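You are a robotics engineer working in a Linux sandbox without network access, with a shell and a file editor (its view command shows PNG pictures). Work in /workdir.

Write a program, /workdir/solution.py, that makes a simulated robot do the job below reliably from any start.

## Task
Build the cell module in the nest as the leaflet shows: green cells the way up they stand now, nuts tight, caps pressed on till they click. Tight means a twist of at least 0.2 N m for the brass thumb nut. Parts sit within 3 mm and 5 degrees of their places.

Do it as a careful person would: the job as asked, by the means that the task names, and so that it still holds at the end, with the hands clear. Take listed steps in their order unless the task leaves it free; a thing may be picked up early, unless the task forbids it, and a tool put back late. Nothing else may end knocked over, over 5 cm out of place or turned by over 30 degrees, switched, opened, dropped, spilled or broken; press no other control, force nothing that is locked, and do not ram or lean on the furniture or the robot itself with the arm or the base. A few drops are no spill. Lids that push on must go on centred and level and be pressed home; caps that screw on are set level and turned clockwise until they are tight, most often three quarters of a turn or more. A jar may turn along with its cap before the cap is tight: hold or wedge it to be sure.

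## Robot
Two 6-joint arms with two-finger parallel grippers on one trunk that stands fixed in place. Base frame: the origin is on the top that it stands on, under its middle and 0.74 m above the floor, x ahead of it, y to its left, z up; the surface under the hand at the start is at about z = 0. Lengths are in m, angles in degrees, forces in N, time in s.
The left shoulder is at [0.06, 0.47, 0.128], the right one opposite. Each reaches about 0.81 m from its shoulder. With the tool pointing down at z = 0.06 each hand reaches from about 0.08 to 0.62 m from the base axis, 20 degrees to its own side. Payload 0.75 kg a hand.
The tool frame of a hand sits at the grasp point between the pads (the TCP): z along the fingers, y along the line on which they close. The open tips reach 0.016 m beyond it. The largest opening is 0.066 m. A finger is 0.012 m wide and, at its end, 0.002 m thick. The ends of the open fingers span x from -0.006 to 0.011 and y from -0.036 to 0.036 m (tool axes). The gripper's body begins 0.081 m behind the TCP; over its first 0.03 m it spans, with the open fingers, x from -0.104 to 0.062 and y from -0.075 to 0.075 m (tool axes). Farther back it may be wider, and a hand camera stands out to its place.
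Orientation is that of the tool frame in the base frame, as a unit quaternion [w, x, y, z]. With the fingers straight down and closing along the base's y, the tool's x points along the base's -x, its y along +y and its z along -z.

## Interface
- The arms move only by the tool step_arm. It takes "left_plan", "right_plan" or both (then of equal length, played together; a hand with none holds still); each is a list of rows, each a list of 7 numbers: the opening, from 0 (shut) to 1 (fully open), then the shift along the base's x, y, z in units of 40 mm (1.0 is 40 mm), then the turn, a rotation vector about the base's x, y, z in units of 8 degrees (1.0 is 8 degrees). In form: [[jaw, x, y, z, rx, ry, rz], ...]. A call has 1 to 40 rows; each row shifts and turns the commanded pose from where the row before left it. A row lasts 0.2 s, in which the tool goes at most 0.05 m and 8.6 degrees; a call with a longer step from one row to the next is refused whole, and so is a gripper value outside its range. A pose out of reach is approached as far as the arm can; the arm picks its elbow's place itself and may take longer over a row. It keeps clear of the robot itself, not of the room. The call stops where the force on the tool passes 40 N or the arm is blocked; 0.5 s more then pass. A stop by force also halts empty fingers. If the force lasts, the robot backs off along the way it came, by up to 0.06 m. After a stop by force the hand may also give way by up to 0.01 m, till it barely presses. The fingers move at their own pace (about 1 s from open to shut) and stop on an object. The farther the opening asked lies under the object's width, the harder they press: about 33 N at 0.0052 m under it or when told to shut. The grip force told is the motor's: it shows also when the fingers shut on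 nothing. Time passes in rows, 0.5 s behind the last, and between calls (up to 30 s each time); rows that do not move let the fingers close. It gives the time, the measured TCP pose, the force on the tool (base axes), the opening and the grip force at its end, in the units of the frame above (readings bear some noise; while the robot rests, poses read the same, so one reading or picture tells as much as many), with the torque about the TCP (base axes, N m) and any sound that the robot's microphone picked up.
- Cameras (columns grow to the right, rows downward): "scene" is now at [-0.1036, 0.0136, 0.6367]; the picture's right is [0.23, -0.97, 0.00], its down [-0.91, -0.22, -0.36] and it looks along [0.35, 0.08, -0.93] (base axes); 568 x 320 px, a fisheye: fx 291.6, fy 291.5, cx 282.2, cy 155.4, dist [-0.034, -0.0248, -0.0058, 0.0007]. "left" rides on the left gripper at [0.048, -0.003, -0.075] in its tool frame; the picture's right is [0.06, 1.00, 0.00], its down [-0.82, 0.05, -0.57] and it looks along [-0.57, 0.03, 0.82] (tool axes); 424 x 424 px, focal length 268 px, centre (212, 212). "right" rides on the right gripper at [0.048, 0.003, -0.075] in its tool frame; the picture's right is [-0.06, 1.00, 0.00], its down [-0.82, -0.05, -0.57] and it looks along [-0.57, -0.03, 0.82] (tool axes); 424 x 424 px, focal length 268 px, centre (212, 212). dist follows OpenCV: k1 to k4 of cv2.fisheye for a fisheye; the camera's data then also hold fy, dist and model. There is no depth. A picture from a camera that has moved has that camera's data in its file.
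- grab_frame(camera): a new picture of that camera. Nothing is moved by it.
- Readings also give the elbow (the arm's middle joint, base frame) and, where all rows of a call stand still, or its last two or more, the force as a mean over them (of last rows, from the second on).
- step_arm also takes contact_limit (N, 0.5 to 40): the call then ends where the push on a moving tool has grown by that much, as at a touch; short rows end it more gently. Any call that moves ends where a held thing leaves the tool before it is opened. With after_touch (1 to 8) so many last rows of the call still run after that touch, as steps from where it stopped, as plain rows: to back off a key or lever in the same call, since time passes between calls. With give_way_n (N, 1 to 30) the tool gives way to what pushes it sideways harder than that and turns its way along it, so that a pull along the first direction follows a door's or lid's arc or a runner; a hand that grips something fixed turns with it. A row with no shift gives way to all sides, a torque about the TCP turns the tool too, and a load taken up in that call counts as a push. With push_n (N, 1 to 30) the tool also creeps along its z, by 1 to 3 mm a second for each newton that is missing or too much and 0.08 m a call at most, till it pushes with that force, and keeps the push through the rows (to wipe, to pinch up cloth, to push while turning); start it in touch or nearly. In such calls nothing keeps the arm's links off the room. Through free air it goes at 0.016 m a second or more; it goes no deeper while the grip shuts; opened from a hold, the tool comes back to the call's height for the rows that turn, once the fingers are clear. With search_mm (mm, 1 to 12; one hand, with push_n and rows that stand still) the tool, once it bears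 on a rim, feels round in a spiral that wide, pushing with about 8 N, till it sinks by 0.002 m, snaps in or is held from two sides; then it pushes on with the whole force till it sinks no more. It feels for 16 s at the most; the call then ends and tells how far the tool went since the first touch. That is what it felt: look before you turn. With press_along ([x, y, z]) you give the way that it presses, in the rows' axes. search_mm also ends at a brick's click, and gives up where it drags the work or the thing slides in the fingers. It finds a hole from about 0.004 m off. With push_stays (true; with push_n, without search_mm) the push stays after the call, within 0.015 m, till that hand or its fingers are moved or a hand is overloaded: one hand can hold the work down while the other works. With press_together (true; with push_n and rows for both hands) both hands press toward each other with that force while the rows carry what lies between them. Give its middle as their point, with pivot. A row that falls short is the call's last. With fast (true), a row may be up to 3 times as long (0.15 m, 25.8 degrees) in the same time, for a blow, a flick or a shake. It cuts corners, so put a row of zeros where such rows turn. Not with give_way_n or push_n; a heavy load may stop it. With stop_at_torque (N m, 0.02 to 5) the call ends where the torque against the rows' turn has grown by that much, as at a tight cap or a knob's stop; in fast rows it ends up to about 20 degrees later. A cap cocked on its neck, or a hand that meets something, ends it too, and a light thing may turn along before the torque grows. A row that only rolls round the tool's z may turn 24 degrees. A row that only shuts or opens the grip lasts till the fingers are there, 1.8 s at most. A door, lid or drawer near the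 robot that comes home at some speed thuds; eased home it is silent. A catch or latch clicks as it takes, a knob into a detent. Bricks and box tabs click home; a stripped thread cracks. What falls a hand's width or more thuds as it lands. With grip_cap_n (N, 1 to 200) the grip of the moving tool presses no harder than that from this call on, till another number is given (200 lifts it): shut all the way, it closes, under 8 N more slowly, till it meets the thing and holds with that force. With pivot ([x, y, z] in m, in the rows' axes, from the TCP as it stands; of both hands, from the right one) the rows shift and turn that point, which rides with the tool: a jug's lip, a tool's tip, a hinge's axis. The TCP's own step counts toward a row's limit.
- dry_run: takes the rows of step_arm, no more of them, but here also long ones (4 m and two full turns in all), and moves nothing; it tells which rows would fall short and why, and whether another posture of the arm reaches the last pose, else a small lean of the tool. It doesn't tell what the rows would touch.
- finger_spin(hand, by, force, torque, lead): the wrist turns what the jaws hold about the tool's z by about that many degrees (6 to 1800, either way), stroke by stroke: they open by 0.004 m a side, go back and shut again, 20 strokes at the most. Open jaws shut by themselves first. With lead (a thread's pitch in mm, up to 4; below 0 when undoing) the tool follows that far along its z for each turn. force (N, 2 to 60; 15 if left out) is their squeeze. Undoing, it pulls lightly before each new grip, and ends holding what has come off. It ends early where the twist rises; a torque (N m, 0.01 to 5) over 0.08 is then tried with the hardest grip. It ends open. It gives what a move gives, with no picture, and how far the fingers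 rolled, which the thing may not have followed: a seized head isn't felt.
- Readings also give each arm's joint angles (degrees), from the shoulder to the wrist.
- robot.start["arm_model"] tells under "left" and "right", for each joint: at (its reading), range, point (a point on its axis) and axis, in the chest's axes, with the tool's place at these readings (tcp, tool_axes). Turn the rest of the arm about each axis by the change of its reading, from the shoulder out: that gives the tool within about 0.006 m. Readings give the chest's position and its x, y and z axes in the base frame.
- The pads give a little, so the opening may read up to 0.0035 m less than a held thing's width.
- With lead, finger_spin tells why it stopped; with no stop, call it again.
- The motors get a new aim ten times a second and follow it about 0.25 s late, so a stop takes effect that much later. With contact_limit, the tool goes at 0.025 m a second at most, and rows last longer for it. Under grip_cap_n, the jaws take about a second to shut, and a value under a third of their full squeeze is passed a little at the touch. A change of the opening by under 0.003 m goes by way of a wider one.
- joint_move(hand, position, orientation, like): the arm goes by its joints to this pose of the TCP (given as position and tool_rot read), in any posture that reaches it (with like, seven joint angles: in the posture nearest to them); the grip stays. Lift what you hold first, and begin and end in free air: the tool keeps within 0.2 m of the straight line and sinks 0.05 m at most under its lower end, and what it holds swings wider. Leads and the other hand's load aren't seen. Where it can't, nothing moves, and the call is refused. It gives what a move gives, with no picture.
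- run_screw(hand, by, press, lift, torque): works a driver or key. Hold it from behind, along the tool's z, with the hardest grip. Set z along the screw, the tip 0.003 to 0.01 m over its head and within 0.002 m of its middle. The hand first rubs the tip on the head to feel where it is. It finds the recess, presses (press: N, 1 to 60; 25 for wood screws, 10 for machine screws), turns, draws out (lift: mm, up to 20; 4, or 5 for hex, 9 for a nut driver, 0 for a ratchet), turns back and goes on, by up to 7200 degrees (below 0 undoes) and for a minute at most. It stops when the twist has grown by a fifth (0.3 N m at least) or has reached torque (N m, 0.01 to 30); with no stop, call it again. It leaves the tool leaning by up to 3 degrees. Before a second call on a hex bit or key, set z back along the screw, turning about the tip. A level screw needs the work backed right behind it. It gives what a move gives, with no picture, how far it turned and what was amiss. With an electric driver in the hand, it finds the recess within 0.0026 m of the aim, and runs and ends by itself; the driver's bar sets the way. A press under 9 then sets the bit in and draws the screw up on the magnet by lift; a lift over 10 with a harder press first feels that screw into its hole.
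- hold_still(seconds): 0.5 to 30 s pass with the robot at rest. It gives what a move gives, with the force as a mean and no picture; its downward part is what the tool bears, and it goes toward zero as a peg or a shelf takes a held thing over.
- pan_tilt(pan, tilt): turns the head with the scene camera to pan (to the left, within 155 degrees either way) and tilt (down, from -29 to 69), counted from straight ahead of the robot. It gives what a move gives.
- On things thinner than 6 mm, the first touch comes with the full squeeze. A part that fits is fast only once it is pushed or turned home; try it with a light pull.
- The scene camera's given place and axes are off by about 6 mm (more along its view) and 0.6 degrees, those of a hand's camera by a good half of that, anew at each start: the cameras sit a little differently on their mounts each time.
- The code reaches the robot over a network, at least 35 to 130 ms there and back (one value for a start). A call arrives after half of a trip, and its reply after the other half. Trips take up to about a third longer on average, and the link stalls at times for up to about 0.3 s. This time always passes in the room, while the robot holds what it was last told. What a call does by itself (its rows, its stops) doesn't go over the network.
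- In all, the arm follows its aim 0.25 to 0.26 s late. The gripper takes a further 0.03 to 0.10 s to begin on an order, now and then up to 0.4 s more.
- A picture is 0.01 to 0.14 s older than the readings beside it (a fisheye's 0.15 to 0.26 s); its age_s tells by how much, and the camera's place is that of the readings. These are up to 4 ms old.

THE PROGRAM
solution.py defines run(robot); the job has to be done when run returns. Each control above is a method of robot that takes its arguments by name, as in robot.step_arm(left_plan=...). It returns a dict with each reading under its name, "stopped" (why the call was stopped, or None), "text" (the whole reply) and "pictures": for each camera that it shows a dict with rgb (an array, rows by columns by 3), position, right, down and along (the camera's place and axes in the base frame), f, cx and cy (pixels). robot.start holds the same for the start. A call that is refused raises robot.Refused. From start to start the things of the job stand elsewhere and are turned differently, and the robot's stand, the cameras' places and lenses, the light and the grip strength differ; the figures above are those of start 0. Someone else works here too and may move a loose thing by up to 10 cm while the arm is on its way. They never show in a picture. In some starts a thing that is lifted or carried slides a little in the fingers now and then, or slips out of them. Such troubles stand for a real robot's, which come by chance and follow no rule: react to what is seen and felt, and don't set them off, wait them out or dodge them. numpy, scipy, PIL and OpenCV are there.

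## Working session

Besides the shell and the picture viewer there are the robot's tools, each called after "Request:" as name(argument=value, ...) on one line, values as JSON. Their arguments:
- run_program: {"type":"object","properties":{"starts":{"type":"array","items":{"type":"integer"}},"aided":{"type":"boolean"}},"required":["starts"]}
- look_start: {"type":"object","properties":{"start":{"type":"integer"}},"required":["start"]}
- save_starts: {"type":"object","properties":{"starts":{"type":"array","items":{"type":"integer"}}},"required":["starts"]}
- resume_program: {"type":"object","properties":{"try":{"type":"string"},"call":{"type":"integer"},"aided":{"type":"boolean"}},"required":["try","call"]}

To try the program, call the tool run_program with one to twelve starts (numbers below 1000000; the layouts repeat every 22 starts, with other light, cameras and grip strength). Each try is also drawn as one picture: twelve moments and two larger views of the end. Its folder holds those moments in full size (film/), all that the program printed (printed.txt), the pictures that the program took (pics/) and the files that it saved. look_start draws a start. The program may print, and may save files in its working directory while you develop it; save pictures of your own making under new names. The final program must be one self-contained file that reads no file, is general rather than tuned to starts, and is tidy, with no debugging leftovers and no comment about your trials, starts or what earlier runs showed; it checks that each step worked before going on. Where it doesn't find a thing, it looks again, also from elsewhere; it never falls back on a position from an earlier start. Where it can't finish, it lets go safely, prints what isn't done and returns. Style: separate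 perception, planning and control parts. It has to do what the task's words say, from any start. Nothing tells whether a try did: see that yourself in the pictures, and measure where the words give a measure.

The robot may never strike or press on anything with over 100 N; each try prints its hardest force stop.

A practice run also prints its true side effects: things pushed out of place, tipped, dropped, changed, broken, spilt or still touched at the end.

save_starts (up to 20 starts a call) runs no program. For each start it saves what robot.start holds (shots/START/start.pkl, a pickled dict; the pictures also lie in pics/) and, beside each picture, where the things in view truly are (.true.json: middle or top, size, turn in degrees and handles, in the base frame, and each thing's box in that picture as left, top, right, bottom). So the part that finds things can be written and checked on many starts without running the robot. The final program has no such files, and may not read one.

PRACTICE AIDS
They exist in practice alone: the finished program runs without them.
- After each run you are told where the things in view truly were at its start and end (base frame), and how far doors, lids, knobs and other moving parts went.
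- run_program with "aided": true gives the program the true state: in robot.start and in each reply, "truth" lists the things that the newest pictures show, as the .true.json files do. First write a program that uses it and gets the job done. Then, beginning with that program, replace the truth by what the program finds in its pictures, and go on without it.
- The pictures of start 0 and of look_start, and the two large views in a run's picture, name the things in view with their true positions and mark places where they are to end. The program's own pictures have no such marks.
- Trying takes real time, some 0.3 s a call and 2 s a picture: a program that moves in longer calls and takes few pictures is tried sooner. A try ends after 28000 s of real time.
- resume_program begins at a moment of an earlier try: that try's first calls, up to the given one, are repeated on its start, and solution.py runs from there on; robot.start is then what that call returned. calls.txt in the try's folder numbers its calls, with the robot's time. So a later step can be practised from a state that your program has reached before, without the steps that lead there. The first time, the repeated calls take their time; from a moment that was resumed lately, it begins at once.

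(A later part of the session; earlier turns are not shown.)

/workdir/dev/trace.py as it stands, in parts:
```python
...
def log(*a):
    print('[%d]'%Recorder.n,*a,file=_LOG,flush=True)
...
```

```bash
cd /workdir && L(){ awk -F'[][]' -v a=$2 -v b=$3 '$2>=a && $2<=b' runs/$1/log.txt | sed 's/  */ /g; s/\[ /[/g' | cut -c1-190; }; echo "--39"; L 026_start39 308 456
```

```text
--39
[308] shut 17.0 [-3.6 0.1 1.7]
[311] sight 0.76 moved [0.08 0.44 -0. -0.43 0.1 0. ] slack [-0.22 0.37 1.02] off [-2.68 0.68 81.33 0.17 -0.23 -0.19]
[312] bring [-1.97 -1.84 41.49 -0.33 -0.4 -0.29] [1. -1.4 4.9]
[313] sight 0.74 moved [0.19 0.12 -0.19 -0.12 0.08 0. ] slack [0.23 0.25 0.93] off [-1.7 -1.54 41.51 -0.15 -0.41 -0.43]
[314] bring [0.03 0.08 34.18 -0.18 0.12 0.06] [0.8 -1.6 3.7]
[315] bring [2.22 -6.48 23.69 -1.67 -0.78 -0.03] [0.8 -2.4 19.2]
[316] bring [1.28 -3.36 19.85 -1.08 -0.63 -0.13] [-0.4 -1.4 17.7]
[317] bring [0.76 -0.3 17.84 -0.39 -0.14 -0.13] [-1.1 0. 15.4]
[318] bring [-0.01 1.33 15.57 -0.07 0.05 -0.04] [0.4 0.1 18.1]
[319] sight 0.52 moved [-2.9 -0.46 0.15 0.4 -3.77 0.04] slack [0.25 0.01 1.28] off [0.2 -1.53 15.68 -3.69 -0.51 -0.09]
[322] over cell 0.23 [-0.02 -0.1 -0.17 -0.3 0.47 -0. ] side 0.6 up -0.2 ptp 0.2 slack [-0.04 0.09 1.3 ]
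[322] SETBACK the cell does not sit in its seat
[322] FORGET cell [207.8 119.4 15.8] [-0.6 0.2 -74.3]
[322] CHECKPOINT 9 cell t=0 cpu 164
[331] over cell 0.31 [-0.31 -1.33 -0.55 -1.84 0.18 0. ] side 1.4 up -0.6 ptp 0.6 slack [0. 0. 0.]
[331] found cell 0.83 [207.5 118.2 15.4] [-1.7 -1. -74.3] tilt 2
[333] confirm cell True 0.21 [3.33 -0.08 0.17 -1.27 -2.28 0.33]
[333] ENDS cell [0. 0.] [0. 1.] [210.8 118.1 15.6] [-1.3 -3.8 -74. ]
[333] CHECKPOINT 10 cell t=0 cpu 168
[333] PLAN cell left cost 0.50 final [269.8 516.1 -0. ] [-0. 0. 15.] lean 0 0 grip [2.5 0. 69. ] [0. 180. 0.] open 32 32
[335] confirm cell True 0.81 [0.35 0.29 0. 0. -0. 0. ]
[340] shut 16.9 [1.1 0.5 4.3]
[343] sight 0.80 moved [-0.12 0.03 -0.18 0. -0.02 0. ] slack [-0. 0.39 1.08] off [-3.78 2.29 83.39 -0.17 0.19 -0.09]
[344] bring [-0.7 1.01 38.97 -0.21 -0.01 -0.56] [0.3 -1.9 4.1]
[345] sight 0.79 moved [0.12 0.08 -0.07 -0.09 0.11 0. ] slack [-0.18 0.17 1.01] off [-0.57 0.93 39. -0.1 -0.14 -0.56]
[346] bring [-0.38 0.02 33.58 -0.19 -0.17 0.13] [-0.7 -0.9 5. ]
[347] bring [0.45 -0.16 12.75 -0.2 -0.13 0.15] [0.1 -2. 4.4]
[348] sight 0.75 moved [0.13 0.15 -0.14 -0.16 0.02 0. ] slack [-0. 0.22 0.98] off [0.42 0.2 12.8 -0.09 -0.15 0.1 ]
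[351] over cell 0.79 [0.25 0.84 1.82 0.64 0.1 0. ] side 0.9 up 1.8 ptp 0.2 slack [-0.55 0.09 0.99]
[351] CHECKPOINT 10 cell t=0 cpu 173
[351] CHECKPOINT 11 cell t=0 cpu 173
[351] PLAN cell left cost 0.78 final [173. 491.5 -0. ] [-0. -0. 15.] lean 15 15 grip [5. 0. 68.] [0. -165. 0.] open 32 32
[353] confirm cell True 0.68 [0.65 1.24 -0. 0. 0. -0. ]
[355] >> step_arm ('', ["left hand out of reach, approached as far as the arm can: row 2 (row 2: the arm would meet the robot's body; short by 0.007 m and 0.0 degrees)"])
[355] SETBACK the arm fell short
[355] CHECKPOINT 11 cell t=530 cpu 174
[355] PLAN cell left cost 0.57 final [173.6 492.7 -0. ] [0. -0. -30.] lean 7 7 grip [3.8 0. 68.6] [-0. -172.5 -0. ] open 32 32
[358] confirm cell True 0.83 [-0.25 -0.16 0. 0. -0. -0. ]
[360] >> step_arm ('', ["left hand out of reach, approached as far as the arm can: row 2 (row 2: the arm would meet the robot's body; short by 0.008 m and 0.0 degrees)"])
[360] SETBACK the arm fell short
[360] CHECKPOINT 11 cell t=536 cpu 175
[360] PLAN cell left cost 0.78 final [173.4 492.6 -0. ] [0. -0. 45.] lean 15 15 grip [5. 0. 68.] [0. -165. 0.] open 32 32
[363] confirm cell True 0.71 [-0.24 0.02 0. -0. 0. 0. ]
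[365] >> step_arm ('', ["left hand out of reach, approached as far as the arm can: row 2 (row 2: the arm would meet the robot's body; short by 0.009 m and 0.0 degrees)"])
[365] SETBACK the arm fell short
[365] CHECKPOINT 11 cell t=543 cpu 176
[365] PLAN cell left cost 1.10 final [173.1 492.6 -0. ] [-0. 0. -150.] lean 8 8 grip [1.2 0. 69.2] [0. 172.5 0. ] open 32 32
[368] confirm cell True 0.83 [0.13 -0.22 0. 0. 0. 0. ]
[370] >> step_arm ('', ["left hand out of reach, approached as far as the arm can: row 2 (row 2: the arm would meet the robot's body; short by 0.011 m and 0.0 degrees)"])
[370] SETBACK the arm fell short
[370] CHECKPOINT 11 cell t=555 cpu 177
[370] PLAN cell left cost 1.10 final [173.3 492.4 0. ] [0. -0. 165.] lean 8 8 grip [1.2 0. 69.2] [0. 172.5 0. ] open 32 32
[374] confirm cell True 0.83 [-0.04 0.07 -0. -0. -0. -0. ]
[379] shut 16.8 [0.2 -0.2 7.8]
[383] sight 0.80 moved [0.08 0.39 0.26 -0.34 -0.04 0.1 ] slack [-0.15 0.44 1.03] off [-0.02 3.11 84.62 0.33 0.04 -0.02]
[384] bring [0.2 -0.87 43.81 -0.41 0.02 0.11] [0.2 -1. 4.2]
[385] sight 0.78 moved [0.08 0.15 0. -0.12 0.06 0.04] slack [-0.36 0.44 0.84] off [0.25 -0.98 43.73 -0.44 -0.15 0.02]
[386] bring [-0.19 0.04 35.7 0.05 0.04 -0.12] [1. -1.2 5.1]
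[387] bring [-0.42 0.13 15.64 0.04 -0. -0.39] [2.3 -2.3 3.7]
[388] sight 0.78 moved [-0.37 -0.11 0.01 0.08 -0.31 -0.02] slack [-0.51 0.39 0.6 ] off [-0.47 -0.03 15.37 -0.19 -0.09 -0.48]
[391] over cell 0.78 [-0.98 0.48 1.89 -0.3 0.32 0.01] side 1.1 up 1.9 ptp 0.1 slack [-0.51 0.36 0.99]
[391] CHECKPOINT 11 cell t=0 cpu 182
[391] CHECKPOINT 12 cell t=0 cpu 182
[391] PLAN cell left cost 9.73 via [84.8 -47.3 8.9] [32.7 85.6 -32.7] [98.1 288.5 8.2] [66.8 70.6 -67. ] lean 8 7 grip [-10.2 0. 60.2] [0. 82.5 0. ] open 32 32
[393] confirm cell True 0.82 [0.21 -0.23 0.2 0.11 0.01 0.23]
[398] shut 16.8 [0.5 -3.2 6.6]
[399] set_down [84.8 -47.3 8.9] [32.7 85.6 -32.7]
[401] sight 0.83 moved [-0.56 -0.44 2.08 -0.02 -1.78 -0.49] slack [0. 0. 0.] off [1.88 -0.16 44.73 -1.07 -1.2 0.74]
[402] bring [2.27 1.32 14.4 -0.11 0.35 -0.02] [1.4 -4.7 3.7]
[403] bring [1.06 0.93 5.58 0.02 0.09 0.12] [0.9 -3.8 4.4]
[404] bring [-0.46 1.3 0.22 0. 0.04 0.09] [1.1 -2.8 4.7]
[407] confirm cell True 0.86 [-0.79 1.48 0.11 -0.03 -0.03 0.11]
[407] CHECKPOINT 12 cell t=0 cpu 190
[407] PLAN cell right cost 3.69 final [84. -45.9 9. ] [103. -39.2 103. ] lean 45 45 grip [8.8 0. 64.3] [0. -135. 0.] open 32 32
[410] confirm cell True 0.87 [-0.12 -0.13 0.05 -0.04 -0.05 -0.09]
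[415] shut 17.3 [-0.3 -1.9 5. ]
[418] sight 0.79 moved [-0.55 -0.53 -0.21 0.31 -0.6 0.8 ] slack [-0.73 -0.2 1.46] off [1.18 -1.92 80.9 -0.83 0.16 -0.09]
[419] bring [-0.78 -0.3 38.72 -0.08 -0.28 0.56] [0.8 0.5 3.5]
[420] sight 0.85 moved [-0.02 -0.12 0.01 0.06 -0.04 0.15] slack [-0.87 -0.23 1.26] off [-1.36 -0.66 38.51 -0.26 -0.09 0.5 ]
[421] bring [0.29 -1.13 32.33 -0.06 -0.01 0.65] [0.2 0.7 3.8]
[422] bring [0.92 -1.26 30.14 -0.06 0.04 0.17] [5.6 7.2 0. ]
[423] bring [-0.93 -1.04 29.03 -0.2 0.1 -0.1 ] [5.5 8.4 -1.7]
[424] bring [-0.02 -0.59 11.04 -0.34 0.04 0.34] [-0.1 -1.2 3.6]
[425] sight 0.68 moved [-0.03 0.34 -0.15 -0.12 -0.07 -0.33] slack [-0.75 -0.31 1.35] off [0.13 -0.77 11.23 -0.28 -0.17 0.51]
[428] over cell 0.78 [-0.33 -0.54 0.73 -0.36 0.28 -0. ] side 0.6 up 0.7 ptp 0.1 slack [-0.77 -0.51 1.39]
[428] CHECKPOINT 12 cell t=0 cpu 193
[428] CHECKPOINT 13 plate t=0 cpu 193
[428] PLAN plate right cost 1.39 final [247.7 -291.1 0. ] [0. -0. 109.5] lean 10 10 grip [4.6 0. 17.9] [-0. -170. -0.] open 66 66
[430] confirm plate True 0.65 [-0.24 -0.16 -0. -0. -0. -0.13]
[435] shut 57.3 [-0.2 -0.8 4.7]
[438] sight 0.97 moved [-1.13 0.37 6.06 -0.06 -0.18 0.15] slack [-0.31 -0. 0.35] off [0.97 -0.61 62. -0.37 0.35 0.15]
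[439] bring [-1.76 -0.36 32.23 -0.55 0.36 0.24] [8.7 27.1 3. ]
[440] sight 0.97 moved [-0. 0.01 0.03 0.01 -0.02 0.01] slack [-0.27 -0.01 0.29] off [-1.84 -0.19 32.1 -0.49 0.37 0.04]
[441] bring [-0.73 -0.1 31.77 0.06 0.11 0.28] [7.3 24.9 3.6]
[442] bring [1.68 2.6 20.38 2.35 -0.67 -0.19] [0.7 6.2 14.3]
[443] >> step_arm stopped in row 6 (right hand): the force on the tool changed by as much as 
[443] bring [1.71 2.81 19.3 2.4 -0.67 -0.21] [1.7 5.3 3. ]
[444] >> step_arm stopped in row 8 (right hand): the force on the tool changed by as much as 
[444] bring [1.85 2.02 20.42 1.98 -0.64 -0.31] [-5.2 -16.2 -5.1]
[445] sight 0.32 moved [1.34 0.22 -3.36 -0. 2.85 0.73] slack [-0.21 -0.01 0.13] off [2.05 2.61 23.84 4.82 -0.43 -0.99]
[448] bring [0.53 -0.67 36.93 -0.12 0.25 -0.23] [-5.6 -19.3 -4.9]
[449] sight 0.74 moved [1.16 -0.43 -4.4 0.13 3.42 -0.2 ] slack [-0.04 -0. -0.02] off [0.31 -0.11 41.3 3.28 0.45 0.1 ]
[450] bring [-0.07 0.46 36.22 1.65 0.23 0.25] [-5. -16.9 -4. ]
[451] >> step_arm stopped in row 4 (right hand): the force on the tool changed by as much as 
[451] bring [0.11 0.64 31.99 1.52 0.06 0.23] [-4.2 -14. -4.2]
[452] >> step_arm stopped in row 1 (right hand): the force on the tool changed by as much as 
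[452] bring [0.55 1.54 28.95 1.83 -0.04 0.06] [5.8 17.6 5.8]
[453] >> step_arm stopped in row 4 (right hand): the force on the tool changed by as much as 
[453] bring [0.55 0.58 31.18 1.6 -0.15 0.08] [-4.2 -17.1 -4.3]
[454] sight 0.80 moved [-0.6 0.04 -0.53 -0.24 2.58 -0.13] slack [-0.25 -0. -0.1 ] off [0.32 -0.07 31.56 4.18 -0.29 0.2 ]
[455] >> step_arm ('', ['right hand out of reach, approached as far as the arm can: row 1 (row 1: the arm is stretched; short by 0.005 m and 0.0 degrees)'])
[455] SETBACK the arm fell short
[455] CHECKPOINT 13 plate t=709 cpu 198
[455] Traceback (most recent call last):
[455] CHECKPOINT end cpu 199
```

```bash
cd /workdir && L(){ awk -F'[][]' -v a=$2 -v b=$3 '$2>=a && $2<=b' runs/$1/log.txt | sed 's/  */ /g; s/\[ /[/g' | cut -c1-190; }; echo "--29"; L 026_start29 384 427; L 026_start29 609 698
```

```text
--29
[384] over plate 0.78 [-0.84 -0.51 -0.07 -0.25 -0.31 0.01] side 1.0 up -0.1 ptp 1.2 slack [0.09 -0.26 1.25]
[384] CHECKPOINT 13 plate t=0 cpu 144
[384] CHECKPOINT 14 copper bar t=0 cpu 144
[384] PLAN copper bar left cost 7.65 final [441. 37.5 8.3] [-40.9 38.7 -80.7] lean 1 50 grip [-13. -10.4 23. ] [-97.5 -97.5 -45.5] open 24 24
[387] confirm copper bar True 0.83 [0.79 -0.14 0.08 -0.03 1.2 0.05]
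[392] shut 8.7 [-0.1 -1. -0.5]
[395] sight 0.74 moved [-3.25 0.02 0.4 -0.02 -3.55 -0.35] slack [-0.39 0.03 0.31] off [2.01 1.3 51.62 1.05 -3.65 0.24]
[396] bring [1.38 -0.35 28.78 0.06 -0.2 0.14] [1.4 -1. 3.1]
[397] sight 0.76 moved [0.09 -0.07 -0.18 0.16 -0. 0.03] slack [-0.21 0.02 0.17] off [1.63 -0.47 28.81 -0.07 -0.19 0.27]
[398] bring [0.19 0.91 16.37 0.34 0.27 0.33] [2.5 -1.7 -4.9]
[399] bring [-0.55 0.87 18.54 0.57 0.1 0.09] [3.7 -2.9 -4.4]
[400] bring [-0.56 0.8 19.66 -0.22 0.02 -0.53] [13.3 -14.4 -3.3]
[401] >> step_arm stopped in row 8 (left hand): the force on the tool changed by as much as w
[401] bring [-0.51 1.13 11.34 0.41 0.02 0.34] [-12. 13.8 -0.1]
[402] >> step_arm stopped in row 4 (left hand): the force on the tool changed by as much as w
[402] bring [-0.93 1.67 10.77 0.86 0.21 0.6 ] [-9.4 10.7 -1.5]
[403] sight 0.75 moved [2.31 0.88 -2.99 -0.02 -4.35 -3.29] slack [-0.14 0.03 0.15] off [0.22 2.53 14.38 3.52 -4.16 2.49]
[406] bring [0.9 0.77 28.68 0.04 -0.34 0.26] [-16.1 17.1 -1.5]
[407] sight 0.63 moved [-2.02 -0.13 3.1 0.6 2.36 -0.32] slack [-0.24 0.02 0.21] off [-0.8 0.51 25.41 0.07 2.09 0.82]
[408] bring [1.72 -1.15 21.25 -0.25 -0.25 0.14] [2.7 -1. -5.4]
[409] bring [0.57 -1.18 20.67 -0.34 -0.34 -0.01] [11. -13.3 -1.9]
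[410] bring [-1.11 1.06 17.33 0.64 0.24 0.03] [19.2 -20.6 -1.6]
[411] >> step_arm stopped in row 4 (left hand): the force on the tool changed by as much as w
[411] bring [-1.38 1.58 13.19 0.98 0.28 0.3 ] [-12.1 13.1 -1.6]
[412] >> step_arm stopped in row 5 (left hand): the force on the tool changed by as much as w
[412] bring [-1.66 1.33 11.57 1.2 0.37 0.61] [-0.9 1.3 -0.8]
[413] >> step_arm stopped in row 4 (left hand): the force on the tool changed by as much as w
[413] bring [-2.06 1.41 10.09 1.33 0.5 0.73] [-4. 3.1 -0.4]
[414] >> step_arm stopped in row 2 (left hand): the force on the tool changed by as much as w
[414] bring [-2.49 1.94 9.74 1.52 0.61 0.98] [5.9 -5.5 1.7]
[415] sight 0.59 moved [2.29 0.96 -2.67 -0.06 -2.34 -2.41] slack [-0.21 0.03 0.06] off [-1.45 2.96 12.95 3.46 -1.76 2.37]
[418] bring [0.17 -0.6 27.65 0.47 -0.13 0.21] [-15.9 15.7 -2.2]
[419] sight 0.63 moved [-2.5 -0.33 3.26 0.45 5.88 0.21] slack [-0.07 0. 0.04] off [-1.15 -1.17 23.8 0.44 5.76 0. ]
[420] bring [-0.29 -0.61 17.11 0.41 0.29 -0.07] [15.7 -16.9 -1. ]
[421] bring [0.61 -0.73 1.66 -0.43 -0.17 -0.22] [18.1 -19.8 1.8]
[422] bring [0.62 -0.78 1.15 -0.67 -0.09 0.02] [8.7 -9. 11.1]
[423] sight 0.75 moved [-1.9 0.28 2.89 0.54 1.6 -1.05] slack [-0.15 0.04 0.01] off [-0.55 -0.66 -2.18 -0.05 1.55 0.96]
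[426] over copper bar 0.67 [1.26 -0.63 3.15 0.33 -0.24 1.2 ] side 2.4 up 3.1 ptp 0.6 slack [-0.22 0.26 0.4 ]
[426] CHECKPOINT 14 copper bar t=0 cpu 150
[426] CHECKPOINT 15 aluminium bar t=0 cpu 150
[426] PLAN aluminium bar right cost 0.00 final [131.7 28.2 -0. ] [-0. -0. -90.3] lean 0 0 grip [-15.5 0. 29. ] [180. -0. 0.] open 24 24
[609] over nut 0.63 [-0.15 0.91 3.08 0.63 0.33 0. ] side 0.9 up 3.1 ptp 0.3 slack [-0.45 -0. 1.47]
[609] CHECKPOINT 18 black cap t=0 cpu 165
[611] confirm black cap True 0.70 [-0.51 -0.54 0. -0. 0. -0. ]
[611] ENDS black cap [0. -0.08] [0. 1.] [466.7 -182.4 0. ] [-0. 0. -0.]
[611] PLAN black cap right cost 0.07 final [466.7 -182.4 0. ] [0. 0. 45.] lean 7 7 grip [1.2 0. 21.2] [0. 172.5 0. ] open 32 32
[613] confirm black cap True 0.61 [0.16 -0.56 -0. 0. -0. -0. ]
[618] shut 17.1 [-3.9 -4.3 4.3]
[621] sight 0.35 moved [-1.26 0.05 0.21 -0.03 -10.95 -0. ] slack [-0.53 -0.05 1.29] off [-0.92 1.02 57.76 10.47 -2.78 0.38]
[622] bring [0. -0.88 24.01 0.06 -0.02 -0.45] [-8.3 -17.7 -3.5]
[623] sight 0.33 moved [0.3 0.12 0.11 -0.01 0.27 -0. ] slack [-0.46 0.4 1.6 ] off [-0.2 -0.54 24.27 -0.1 0.12 -0.52]
[624] bring [0.09 -1.01 18.85 -0.26 -0. -0.07] [6.3 16.7 2.5]
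[625] bring [-0. 0.05 20.39 0.12 0.05 0.12] [-3.4 -6.7 -3. ]
[626] >> step_arm stopped in row 3 (right hand): the force on the tool changed by as much as 
[626] bring [0.25 0.55 20.17 0.5 -0.19 0.16] [-7.3 -17.2 -4.8]
[627] >> step_arm stopped in row 1 (right hand): the force on the tool changed by as much as 
[627] bring [1.2 1.52 16.53 0.64 -0.38 0.14] [8.4 18.3 5.1]
[628] >> step_arm stopped in row 7 (right hand): the force on the tool changed by as much as 
[628] bring [0.68 1.61 16.73 0.83 -0.13 0.13] [2.2 4. -1.2]
[629] sight 0.41 moved [3.23 -0.11 -0.18 0. 17.95 -0. ] slack [-0.58 0.33 2.15] off [0.05 -1.29 17.76 -16.3 4.48 -0.03]
[630] >> step_arm ('', ['right hand out of reach, approached as far as the arm can: row 2 (row 2: the arm is stretched; short by 0.006 m and 0.0 degrees)'])
[630] SETBACK the arm fell short
[630] CHECKPOINT 18 black cap t=985 cpu 168
[630] set_down [95. 109.5 0. ] [0. 0. 90.]
[633] sight 0.56 moved [-3.49 -0.05 0.02 -0.01 -17.76 -0. ] slack [0. 0. 0.] off [-0.42 1.24 45.67 17.74 0.09 0.14]
[634] bring [-1.2 0.07 11.34 -0.24 -0.19 -0.14] [-1.3 -14.6 0.3]
[635] bring [-1.43 -2.36 0.49 -0.7 -0.18 0.22] [2. 24.7 -1.8]
[636] bring [-0.74 -2.02 0.39 -0.39 0.53 0.14] [1.1 6.3 -1.3]
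[639] confirm black cap True 0.63 [0.83 -3.04 0. 0. -0. 0. ]
[639] PLAN black cap left cost 0.00 final [95.8 106.5 0. ] [0. 0. -90.] lean 0 0 grip [2.5 0. 21. ] [0. 180. 0.] open 32 32
[642] confirm black cap True 0.58 [-0.48 2.08 -0. -0. 0. -0. ]
[647] shut 17.3 [-0.4 -3.5 6.5]
[650] sight 0.47 moved [-0.46 -0.15 0.06 0. -4.52 0. ] slack [0.03 0.31 1.91] off [0.47 -0.84 57.76 -3.59 -2.42 0.11]
[651] bring [0.32 0.4 24.9 0.25 0.11 -0.03] [-7.5 13.6 -4.4]
[652] sight 0.56 moved [0.02 -0.01 -0.02 -0.02 -0.12 -0. ] slack [0.65 -0.04 1.34] off [0.66 0.28 24.21 0.24 0.22 0.02]
[653] bring [1.37 -0.79 22.46 0.12 -0.11 0.02] [6.5 -12.6 2.7]
[654] bring [0.38 -0.28 18.05 -0.32 -0.3 0.04] [7.8 -14.4 2.4]
[655] >> step_arm stopped in row 7 (left hand): the force on the tool changed by as much as w
[655] bring [2.13 0.94 7.51 -0.47 -0.66 0.18] [-4.4 8.4 -1.7]
[656] >> step_arm stopped in row 4 (left hand): the force on the tool changed by as much as w
[656] bring [2.05 1.06 7.45 -0.81 -0.67 0.3 ] [-4.2 7.3 -1.8]
[657] sight 0.46 moved [0.01 -0.06 -0.06 0.03 0.01 0.01] slack [0.68 -0.26 1.44] off [2.22 0.95 7.6 -0.77 -0.67 0.4 ]
[660] bring [-0.41 0.17 25.53 -0.09 -0.13 0.03] [-6.2 14.1 -3.4]
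[661] sight 0.47 moved [0.05 0.03 -0.09 -0.03 0.16 -0. ] slack [0.49 -0.26 1.34] off [-0.73 0.21 25.51 0.07 -0.06 -0.04]
[662] bring [-0.4 -0.72 18.23 -0.02 0. -0.03] [4.7 -8.2 8.5]
[663] bring [0.18 -0.62 18.37 -0.21 -0.09 -0.05] [4.4 -9. 1.8]
[664] >> step_arm stopped in row 6 (left hand): the force on the tool changed by as much as w
[664] bring [2.53 1.03 7.93 -0.36 -0.16 0.32] [-2.1 5.7 -1.8]
[665] bring [2.36 0.96 7.62 -0.32 -0.12 0.37] [3.7 -4.9 8.1]
[666] sight 0.47 moved [-0.02 -0.01 -0.07 0.03 -0.06 0.01] slack [0.52 -0.39 1.37] off [2.5 0.86 7.72 -0.36 -0.12 0.42]
[669] bring [1.33 -0.56 26.68 -0.05 0.03 0.01] [1.3 -1.4 4. ]
[670] sight 0.52 moved [-0.01 0.03 -0. -0.05 -0.32 -0.01] slack [0.73 0.16 1.5 ] off [1.34 -0.11 26.81 -0.36 -0.11 -0.04]
[671] bring [0.2 0.09 19.22 0.14 -0.19 -0.07] [0.5 -1.3 4.7]
[672] bring [4.11 0.63 6.61 -0.77 -0.55 0.32] [2.7 -4.6 18.2]
[673] >> step_arm ('', ['heard: snap'])
[673] bring [3.9 0.57 4.36 -0.87 -0.55 0.68] [0.8 3. 16.4]
[674] bring [3.89 0.62 4.33 -0.69 -0.42 0.4 ] [-2.6 12.6 9.7]
[675] sight 0.46 moved [-0.43 -0.13 -0.05 -0.08 -0.96 -0.03] slack [0.34 -0.23 1.47] off [3.93 -0.07 4.34 -1.42 -1.05 0.5 ]
[678] over black cap 0.16 [0.25 0.08 -0.01 -0.09 -0.16 -0. ] side 0.3 up -0.0 ptp 0.1 slack [0.11 -0.51 1.5 ]
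[678] SETBACK the black cap does not sit in its seat
[678] FORGET black cap [269.1 37.9 90. ] [-0. -0.2 -59.6]
[678] CHECKPOINT 18 black cap t=0 cpu 174
[687] over black cap 0.33 [1.31 -0.14 -0.32 -0.23 -0.07 -0. ] side 1.3 up -0.3 ptp 0.1 slack [0. 0. 0.]
[697] over black cap 0.36 [1.78 -1.13 -0.66 0.04 -0.27 0. ] side 2.1 up -0.7 ptp 0.1 slack [0. 0. 0.]
[697] EVERYWHERE ['black cap']
```

```bash
cd /workdir/dev && cat sh.py | head -20; python sh.py 026_start39 520 3 o0313_* o0319_* o0322_* o0331_* o0333_* o0438_*
```

```text
import sys,cv2,numpy as np,glob,os
from dbg import sheet
# sh.py dir size cols patterns...
d,size,cols=sys.argv[1],int(sys.argv[2]),int(sys.argv[3]); fs=[f for p in sys.argv[4:] for f in sorted(glob.glob('/workdir/runs/%s/%s'%(d,p)))]
ims=[cv2.imread(f) for f in fs]
ims=[i[::-1,::-1] if 'pics' in f and 'scene' not in f else i for i,f in zip(ims,fs)]
sheet([cv2.resize(i,(size,size*i.shape[0]//i.shape[1]),interpolation=cv2.INTER_AREA if size<i.shape[1] else cv2.INTER_CUBIC) for i in ims],cols,labels=[os.path.basename(f) for f in fs])
```

View /workdir/tmp/m.png

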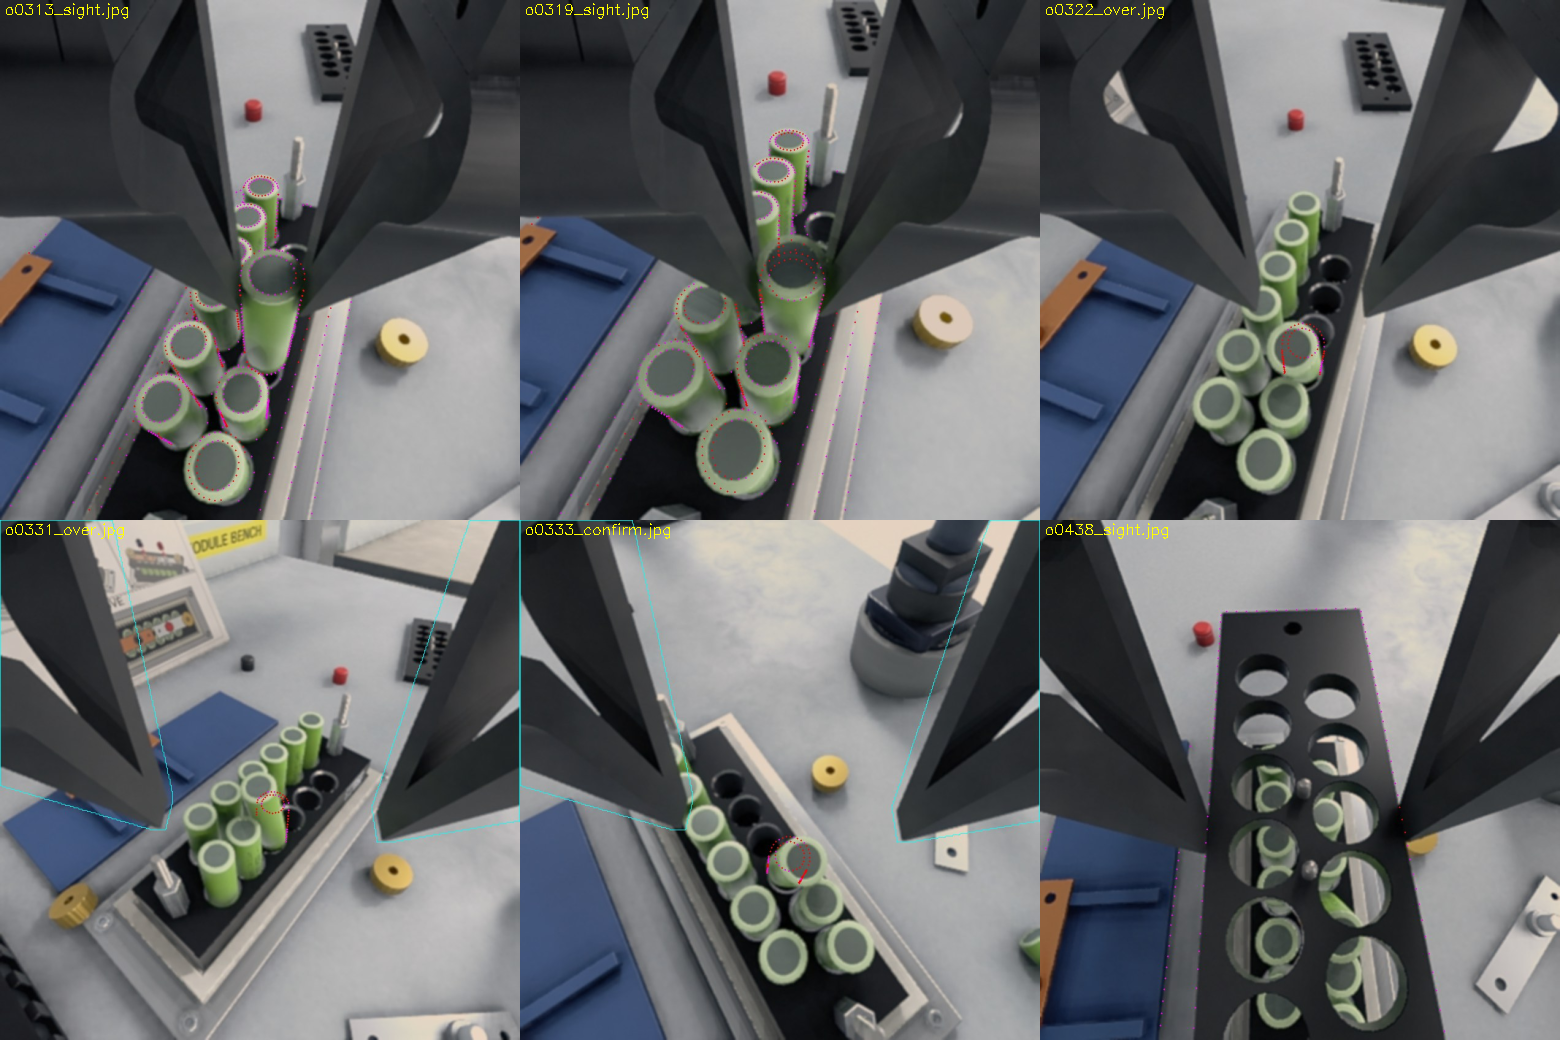

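```bash
cd /workdir/dev && python sh.py 026_start29 520 3 o0397_* o0403_* o0419_* o0423_* o0426_* o0678_*; cat > s4.py <<'E'
import glob,re,numpy as np,collections
S=collections.defaultdict(list)
for f in sorted(glob.glob('/workdir/runs/02[0-6]_*/log.txt')):
    for l in open(f):
        m=re.match(r'\[(\d+)\]\s+over (.*?) (\d\.\d\d) \[.*side (\S+) up (\S+) ptp (\S+) slack \[(.*)\]',l)
        if m: S[m[2]+(' multi' if m[7].split()==['0.','0.','0.'] else '')].append((float(m[3]),float(m[4]),float(m[5]),float(m[6]),f.split('/')[-2],int(m[1])))
for k,v in sorted(S.items()):
    a=np.array([x[:4] for x in v]); print(k,len(v),'score',np.percentile(a[:,0],[0,5,25,50,100]).round(2),'side',np.percentile(a[:,1],[50,95,100]).round(1),'up',np.percentile(a[:,2],[0,5,50,95,100]).round(1),'ptp',np.percentile(a[:,3],[50,95,100]).round(1))
    if 'multi' not in k: print('     ',[(x[0],x[4][:3]+x[4][9:],x[5]) for x in sorted(v)[:7]])
E
python s4.py
```

```text
aluminium bar 12 score [0.38 0.4  0.54 0.57 0.64] side [1.2 1.6 1.8] up [1.2 1.2 2.  4.  4.6] ptp [0.9 1.6 1.8]
      [(0.38, '0252', 463), (0.41, '02244', 486), (0.49, '02411', 413), (0.55, '02637', 395), (0.56, '02629', 450), (0.57, '02516', 419), (0.57, '0257', 472)]
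aluminium bar multi 1 score [0.5 0.5 0.5 0.5 0.5] side [0.8 0.8 0.8] up [-0.6 -0.6 -0.6 -0.6 -0.6] ptp [0.3 0.3 0.3]
black cap 17 score [0.16 0.23 0.32 0.36 0.51] side [0.8 1.3 1.4] up [-1.8 -1.4  2.   8.2 11.1] ptp [0.1 0.2 0.3]
      [(0.16, '02629', 678), (0.25, '02641', 664), (0.28, '02632', 683), (0.32, '02641', 655), (0.32, '02236', 828), (0.34, '02637', 613), (0.35, '02411', 614)]
black cap multi 6 score [0.33 0.34 0.42 0.6  0.73] side [1.4 2.  2.1] up [-2.3 -2.3 -0.9 -0.2 -0.1] ptp [0.1 0.4 0.4]
carrier 19 score [0.34 0.67 0.74 0.76 0.81] side [1.  2.4 4.7] up [-1.6 -1.5 -0.6  1.7  8.2] ptp [0.8 1.4 3.1]
      [(0.34, '02510', 212), (0.71, '02411', 105), (0.72, '02632', 105), (0.73, '02641', 121), (0.74, '02244', 105), (0.74, '02516', 121), (0.76, '02235', 123)]
carrier multi 1 score [0.45 0.45 0.45 0.45 0.45] side [3.8 3.8 3.8] up [-0.7 -0.7 -0.7 -0.7 -0.7] ptp [2.9 2.9 2.9]
cell 214 score [0.14 0.27 0.71 0.78 0.87] side [0.8 1.4 2.5] up [-0.8  0.3  1.4  2.6  7. ] ptp [0.1 0.2 0.6]
      [(0.14, '02226', 171), (0.17, '02235', 225), (0.17, '02236', 143), (0.18, '02226', 153), (0.21, '02244', 250), (0.23, '02639', 322), (0.23, '02510', 256)]
cell multi 21 score [0.31 0.4  0.53 0.54 0.6 ] side [1.2 1.6 2.7] up [-0.8 -0.7 -0.4  0.3  1.8] ptp [0.3 0.4 0.6]
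copper bar 13 score [0.5  0.6  0.68 0.79 0.87] side [1.3 2.5 2.7] up [-0.3 -0.2  1.2  2.6  3.1] ptp [0.6 2.1 2.2]
      [(0.5, '02516', 388), (0.67, '02629', 426), (0.68, '02244', 465), (0.68, '02535', 417), (0.72, '02637', 375), (0.73, '02236', 494), (0.79, '02641', 411)]
nut 181 score [0.15 0.38 0.51 0.56 0.74] side [0.7 1.5 1.7] up [-1.5  1.7  5.4  9.8 10.9] ptp [0.2 0.5 0.5]
      [(0.15, '02236', 710), (0.18, '02236', 697), (0.18, '02236', 683), (0.19, '02236', 676), (0.21, '02236', 704), (0.22, '02236', 690), (0.23, '02632', 623)]
nut multi 3 score [0.2  0.24 0.4  0.6  0.8 ] side [1.3 1.8 1.8] up [-0.2 -0.1  0.6  1.   1. ] ptp [0.1 0.4 0.4]
plate 14 score [0.74 0.75 0.77 0.78 0.81] side [1.  1.4 1.7] up [-0.4 -0.2  1.   2.1  2.1] ptp [1.  1.4 1.5]
      [(0.74, '02632', 383), (0.75, '02516', 368), (0.76, '02518', 492), (0.77, '02535', 396), (0.78, '02637', 355), (0.78, '02629', 384), (0.78, '0257', 376)]
plate multi 2 score [0.08 0.08 0.09 0.11 0.13] side [2.  2.1 2.1] up [-2.8 -2.5 -0.1  2.2  2.5] ptp [2.2 2.9 3. ]
red cap 12 score [0.49 0.57 0.67 0.74 0.76] side [1.4 2.  2.1] up [0.8 1.4 4.  5.3 5.4] ptp [0.4 0.5 0.5]
      [(0.49, '02632', 728), (0.64, '02641', 719), (0.65, '02641', 710), (0.68, '02641', 708), (0.71, '02411', 645), (0.73, '02411', 636), (0.74, '02637', 668)]
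```

View /workdir/tmp/m.png

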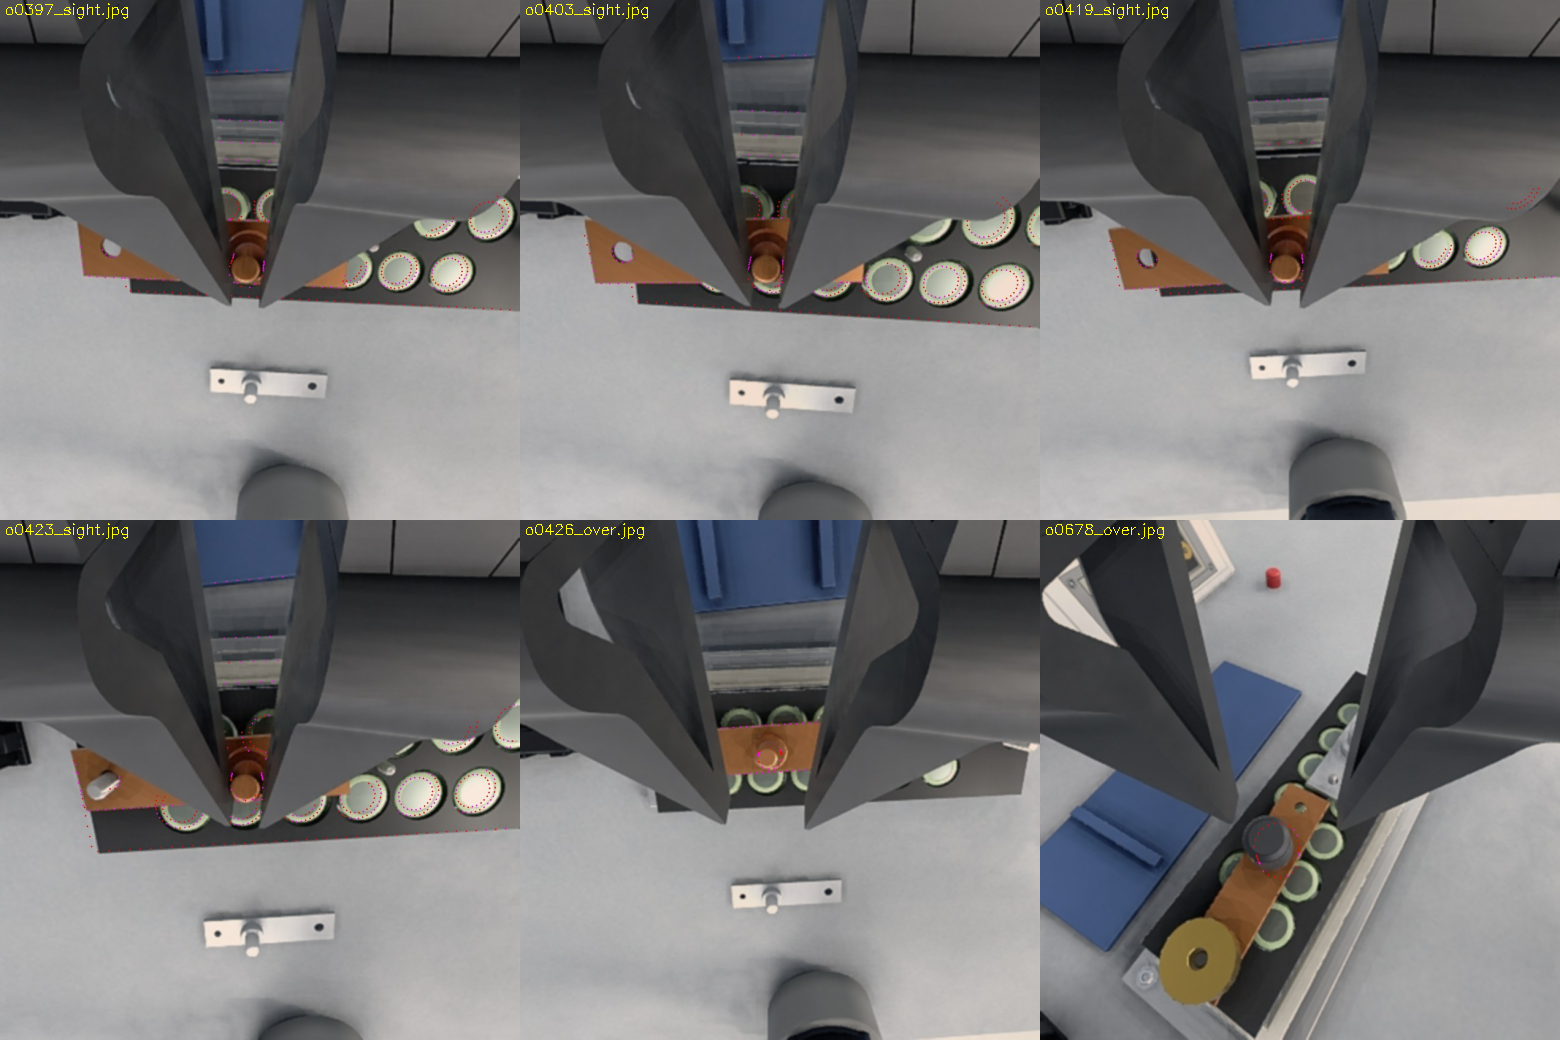

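```bash
cd /workdir && L(){ awk -F'[][]' -v a=$2 -v b=$3 '$2>=a && $2<=b' runs/$1/log.txt | sed 's/  */ /g; s/\[ /[/g' | cut -c1-150 | grep -v "CHECKP"; }; echo "--37"; L 026_start37 560 650;  echo "--41"; L 026_start41 515 545;  L 026_start41 640 690
```

```text
--37
[562] over nut 0.66 [0.52 0.36 3.06 -0.03 0.45 0. ] side 0.7 up 3.1 ptp 0.2 slack [-0.06 -0.14 0.22]
[565] confirm black cap True 0.39 [1.61 0.54 0. -0. -0. 0. ]
[565] ENDS black cap [0. -0.18] [0. 1.] [295.2 37.3 0. ] [0. -0. -118.3]
[565] PLAN black cap left cost 0.99 final [295.2 37.3 0. ] [0. -0. -88.3] lean 15 15 grip [-0.2 0. 21.3] [0. 165. 0.] open 27 32
[567] confirm black cap False 0.14 [-0.67 -0.07 -0. -0. 0. -0. ]
[567] SETBACK the black cap is not where it was
[567] FORGET black cap [294.5 37.2 -0. ] [-0. 0. -88.3]
[576] found black cap 0.51 [293.3 36.3 -1.3] [-0.3 -1.1 0.2] tilt 1
[579] confirm black cap True 0.49 [0.01 0.42 1.33 0.27 1.07 0. ]
[579] ENDS black cap [0. -0.05] [0. 1.] [293.3 36.7 0. ] [0. 0. 0.2]
[579] PLAN black cap left cost 2.36 final [293.3 36.7 0. ] [0. -0. 90.2] lean 15 15 grip [5. 0. 20.] [0. -165. 0.] open 27 32
[581] confirm black cap False 0.30 [0.92 -0.58 -0. -0. -0. -0. ]
[581] SETBACK the black cap is not where it was
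[581] FORGET black cap [294.2 36.1 0. ] [0. 0. 90.2]
[590] found black cap 0.52 [293.3 36.3 -1.2] [-1.3 1.9 -0.6] tilt 2
[593] confirm black cap True 0.50 [0.23 0.77 1.16 1.25 -1.89 -0.02]
[593] ENDS black cap [0. -0.12] [0. 1.] [293.5 37.1 0. ] [0. -0. -0.6]
[593] PLAN black cap right cost 3.13 final [293.5 37.1 0. ] [0. 0. -90.6] lean 7 7 grip [0.8 0. 24.7] [0. 172.5 0. ] open 27 32
[596] confirm black cap True 0.46 [-0.39 -0.14 -0. -0. 0. -0. ]
[601] shut 17.4 [0.4 2.2 4.5]
[604] sight 0.41 moved [-1.09 0.06 0.32 -0.03 -9.96 0. ] slack [-0.53 -0.32 0.82] off [-0.27 1.38 56.75 9.58 -2.37 -0.19]
[605] bring [-0.07 -0.76 25.3 0.05 0.1 0.16] [-4.7 -11.3 -2.4]
[606] sight 0.47 moved [0.06 -0.07 0.28 0.05 -1.09 0. ] slack [-0.39 -0.02 0.77] off [0.2 -0.34 25.07 1.2 -0.26 0.12]
[607] bring [0.03 0.05 19.03 0.03 -0.2 -0.22] [-5.6 -12.3 -2.6]
[608] bring [0.86 -0.03 2.13 0.15 -0.07 -0.14] [-0.4 -1.1 11.5]
[609] bring [0.97 -0. 1.64 0.51 -0.27 -0.14] [2.7 2.7 16.7]
[610] sight 0.41 moved [-0.09 0.06 -0.04 -0.02 -0.07 0. ] slack [0.14 -0.02 1.43] off [1.22 0.15 2.32 0.61 -0.16 -0.09]
[613] over black cap 0.34 [-0.99 -0.28 11.12 0.02 -0.37 -0. ] side 1.1 up 11.1 ptp 0.1 slack [-0.31 -0.24 1.49]
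[613] SETBACK the black cap does not sit in its seat
[613] FORGET black cap [270.6 -62.9 101.1] [-0.2 -0.3 74.7]
[623] over black cap 0.62 [1.08 0.12 -1.12 -0.24 0.36 -0. ] side 1.2 up -1.1 ptp 0.1 slack [0. 0. 0.]
[623] found black cap 0.46 [272.7 -62.5 88.9] [0. 0.5 74.7] tilt 0
[625] confirm black cap True 0.36 [0.74 -0. 0.08 0.84 0.4 -0.03]
[625] ENDS black cap [0. -0.08] [0. 1.] [273.4 -62.5 89. ] [1. 0.3 74.7]
[627] over black cap 0.47 [0.14 0.14 1.35 0.47 0.16 0. ] side 0.2 up 1.4 ptp 0.2 slack [-0.11 -0.07 0.5 ]
[628] shut 0.1 [7.8 15. 2.3]
[632] >> step_arm ('', ['heard: snap'])
[636] over black cap 0.44 [-0.07 -0.34 2.03 0.09 0.08 -0. ] side 0.4 up 2.0 ptp 0.0 slack [-0.14 -0.15 0.65]
[638] confirm red cap False 0.00 [0. 0. 0. 0. 0. 0.]
[638] SETBACK the red cap is not where it was
[638] FORGET red cap [398.7 -145.5 5.8] [0.3 -0.2 -0.1]
[647] found red cap 0.78 [357.6 -196.7 6. ] [-0. 0. -0.] tilt 0
[649] confirm red cap True 0.65 [-0.38 -0.4 0.69 -0.58 0.92 -0.01]
[649] ENDS red cap [0. -0.03] [0. 1.] [357.2 -197.1 6.7] [-0.6 0.9 -0. ]
[649] PLAN red cap right cost 0.00 final [357.2 -197.1 6.7] [-0.5 1. 15. ] lean 1 0 grip [2.5 0. 21. ] [0. 180. 0.] open 32 32
--41
[515] rolled 2.5 to -69.9 twist 0.03 0.1 [-0.3 0. 1.3]
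[516] rolled 2.4 to -67.5 twist 0.06 0.1 [-1.8 -7.5 -2.2]
[517] rolled 2.4 to -65.1 twist 0.06 0.1 [-0.9 -7.5 -1.9]
[518] rolled 2.6 to -62.5 twist 0.06 0.1 [-0.7 -7.8 -1.9]
[519] rolled 2.6 to -59.9 twist 0.08 0.1 [-1.6 -8.2 -0.9]
[520] rolled 2.1 to -57.8 twist 0.05 0.1 [1.1 -1.6 0.9]
[521] rolled 2.6 to -55.2 twist 0.06 0.1 [-0.9 -5.3 -0.1]
[525] over nut 0.46 [-0.1 -0.47 2.64 -0.18 0.47 -0. ] side 0.5 up 2.6 ptp 0.2 slack [-0.14 0.03 0.39]
[529] shut 0.1 [8.8 23.8 4.3]
[530] SETBACK the fingers missed the nut
[530] FORGET nut [172.6 -13.3 86.6] [-0.5 0.3 -75.6]
[541] over nut 0.60 [0.64 -1.11 -0.18 -0.44 -0.83 0. ] side 1.3 up -0.2 ptp 0.4 slack [0. 0. 0.]
[541] found nut 0.43 [173.4 -13.9 83.8] [0.2 -1. -75.6] tilt 1
[544] over nut 0.57 [0.23 -0.24 3.34 0.2 0.1 0. ] side 0.4 up 3.3 ptp 0.1 slack [-0.75 0.11 0.66]
[640] shut 16.8 [0.6 0. 5.2]
[643] sight 0.30 moved [-0.45 0.16 2.59 0.02 0.24 0. ] slack [-0.68 0.02 0.99] off [-1.22 1.91 54.92 -0.37 -0.1 0.31]
[644] bring [-1.23 1.7 27.87 0.19 -0.16 0.31] [0.1 1.9 5.1]
[645] sight 0.38 moved [2.17 0.03 -0.21 -0.02 10.61 0.01] slack [-0.15 0.04 0.51] off [-1.56 -0.32 27.56 -9.99 2.86 0.2 ]
[646] bring [1.25 0.27 19.3 -0.43 0.03 -0.26] [3.2 13. 0.5]
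[647] bring [-0.22 -0.17 19.57 -0.1 -0.09 0.03] [2.2 12. 0.6]
[648] bring [0.83 5.49 7.94 1.61 -0.38 -0.11] [0.8 3.1 13.8]
[649] bring [1.23 1.42 -0.38 0.49 -0.01 0.05] [3.1 6.8 6.7]
[650] sight 0.26 moved [0.87 -0.2 -0.18 0.02 4.64 -0.01] slack [-0.26 0.03 0.72] off [1.27 0.55 -0.09 -3.96 1.1 0.12]
[653] over black cap 0.38 [0.87 -0.36 -1.15 0.17 0.19 0. ] side 1.0 up -1.2 ptp 0.1 slack [-0.55 -0.49 1.06]
[655] over black cap 0.32 [0.45 -0.55 -1.31 0.15 0.3 -0. ] side 0.8 up -1.3 ptp 0.1 slack [-0.72 -0.06 0.91]
[656] shut 0.0 [-3. -8.5 -3.4]
[660] >> step_arm ('', ['heard: snap'])
[664] over black cap 0.25 [0.7 -0.72 -1.85 0.08 0.08 0. ] side 1.0 up -1.8 ptp 0.0 slack [-0.5 -0.1 0.83]
[664] SETBACK the black cap does not sit in its seat
[664] FORGET black cap [173.5 -61.7 88.1] [0.1 0. 74.7]
[674] over black cap 0.66 [0.96 -1.19 -2.28 -0.09 -0.28 0. ] side 1.5 up -2.3 ptp 0.1 slack [0. 0. 0.]
[674] found black cap 0.73 [173.7 -62.2 87.7] [-0.3 -0.2 74.7] tilt 0
[676] confirm black cap False 0.30 [0.91 0.62 0.1 -0.18 -0.06 -0. ]
[676] SETBACK the black cap is not where it was
[676] FORGET black cap [174.6 -61.5 87.8] [-0.5 -0.1 74.7]
[686] over black cap 0.58 [0.84 -0.81 -2.31 -0.38 0.53 -0. ] side 1.2 up -2.3 ptp 0.2 slack [0. 0. 0.]
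[686] found black cap 0.30 [173.6 -61.8 87.7] [0. 0.7 74.7] tilt 1
[688] confirm black cap True 0.34 [0.1 0.21 0.03 -0.07 0.29 -0. ]
[688] ENDS black cap [0. -0.1] [0. 1.] [173.7 -61.6 87.7] [0.1 1. 74.7]
[690] confirm red cap True 0.44 [0.53 0.63 0.57 -0.8 0.25 0.08]
[690] ENDS red cap [0. -0.03] [0. 1.] [312.9 -13.7 4. ] [0.4 1.3 0. ]
[690] PLAN red cap right cost 0.01 final [312.9 -13.7 4. ] [0.5 1.2 15. ] lean 1 0 grip [2.5 0. 21. ] [0. 180. 0.] open 32 32
```

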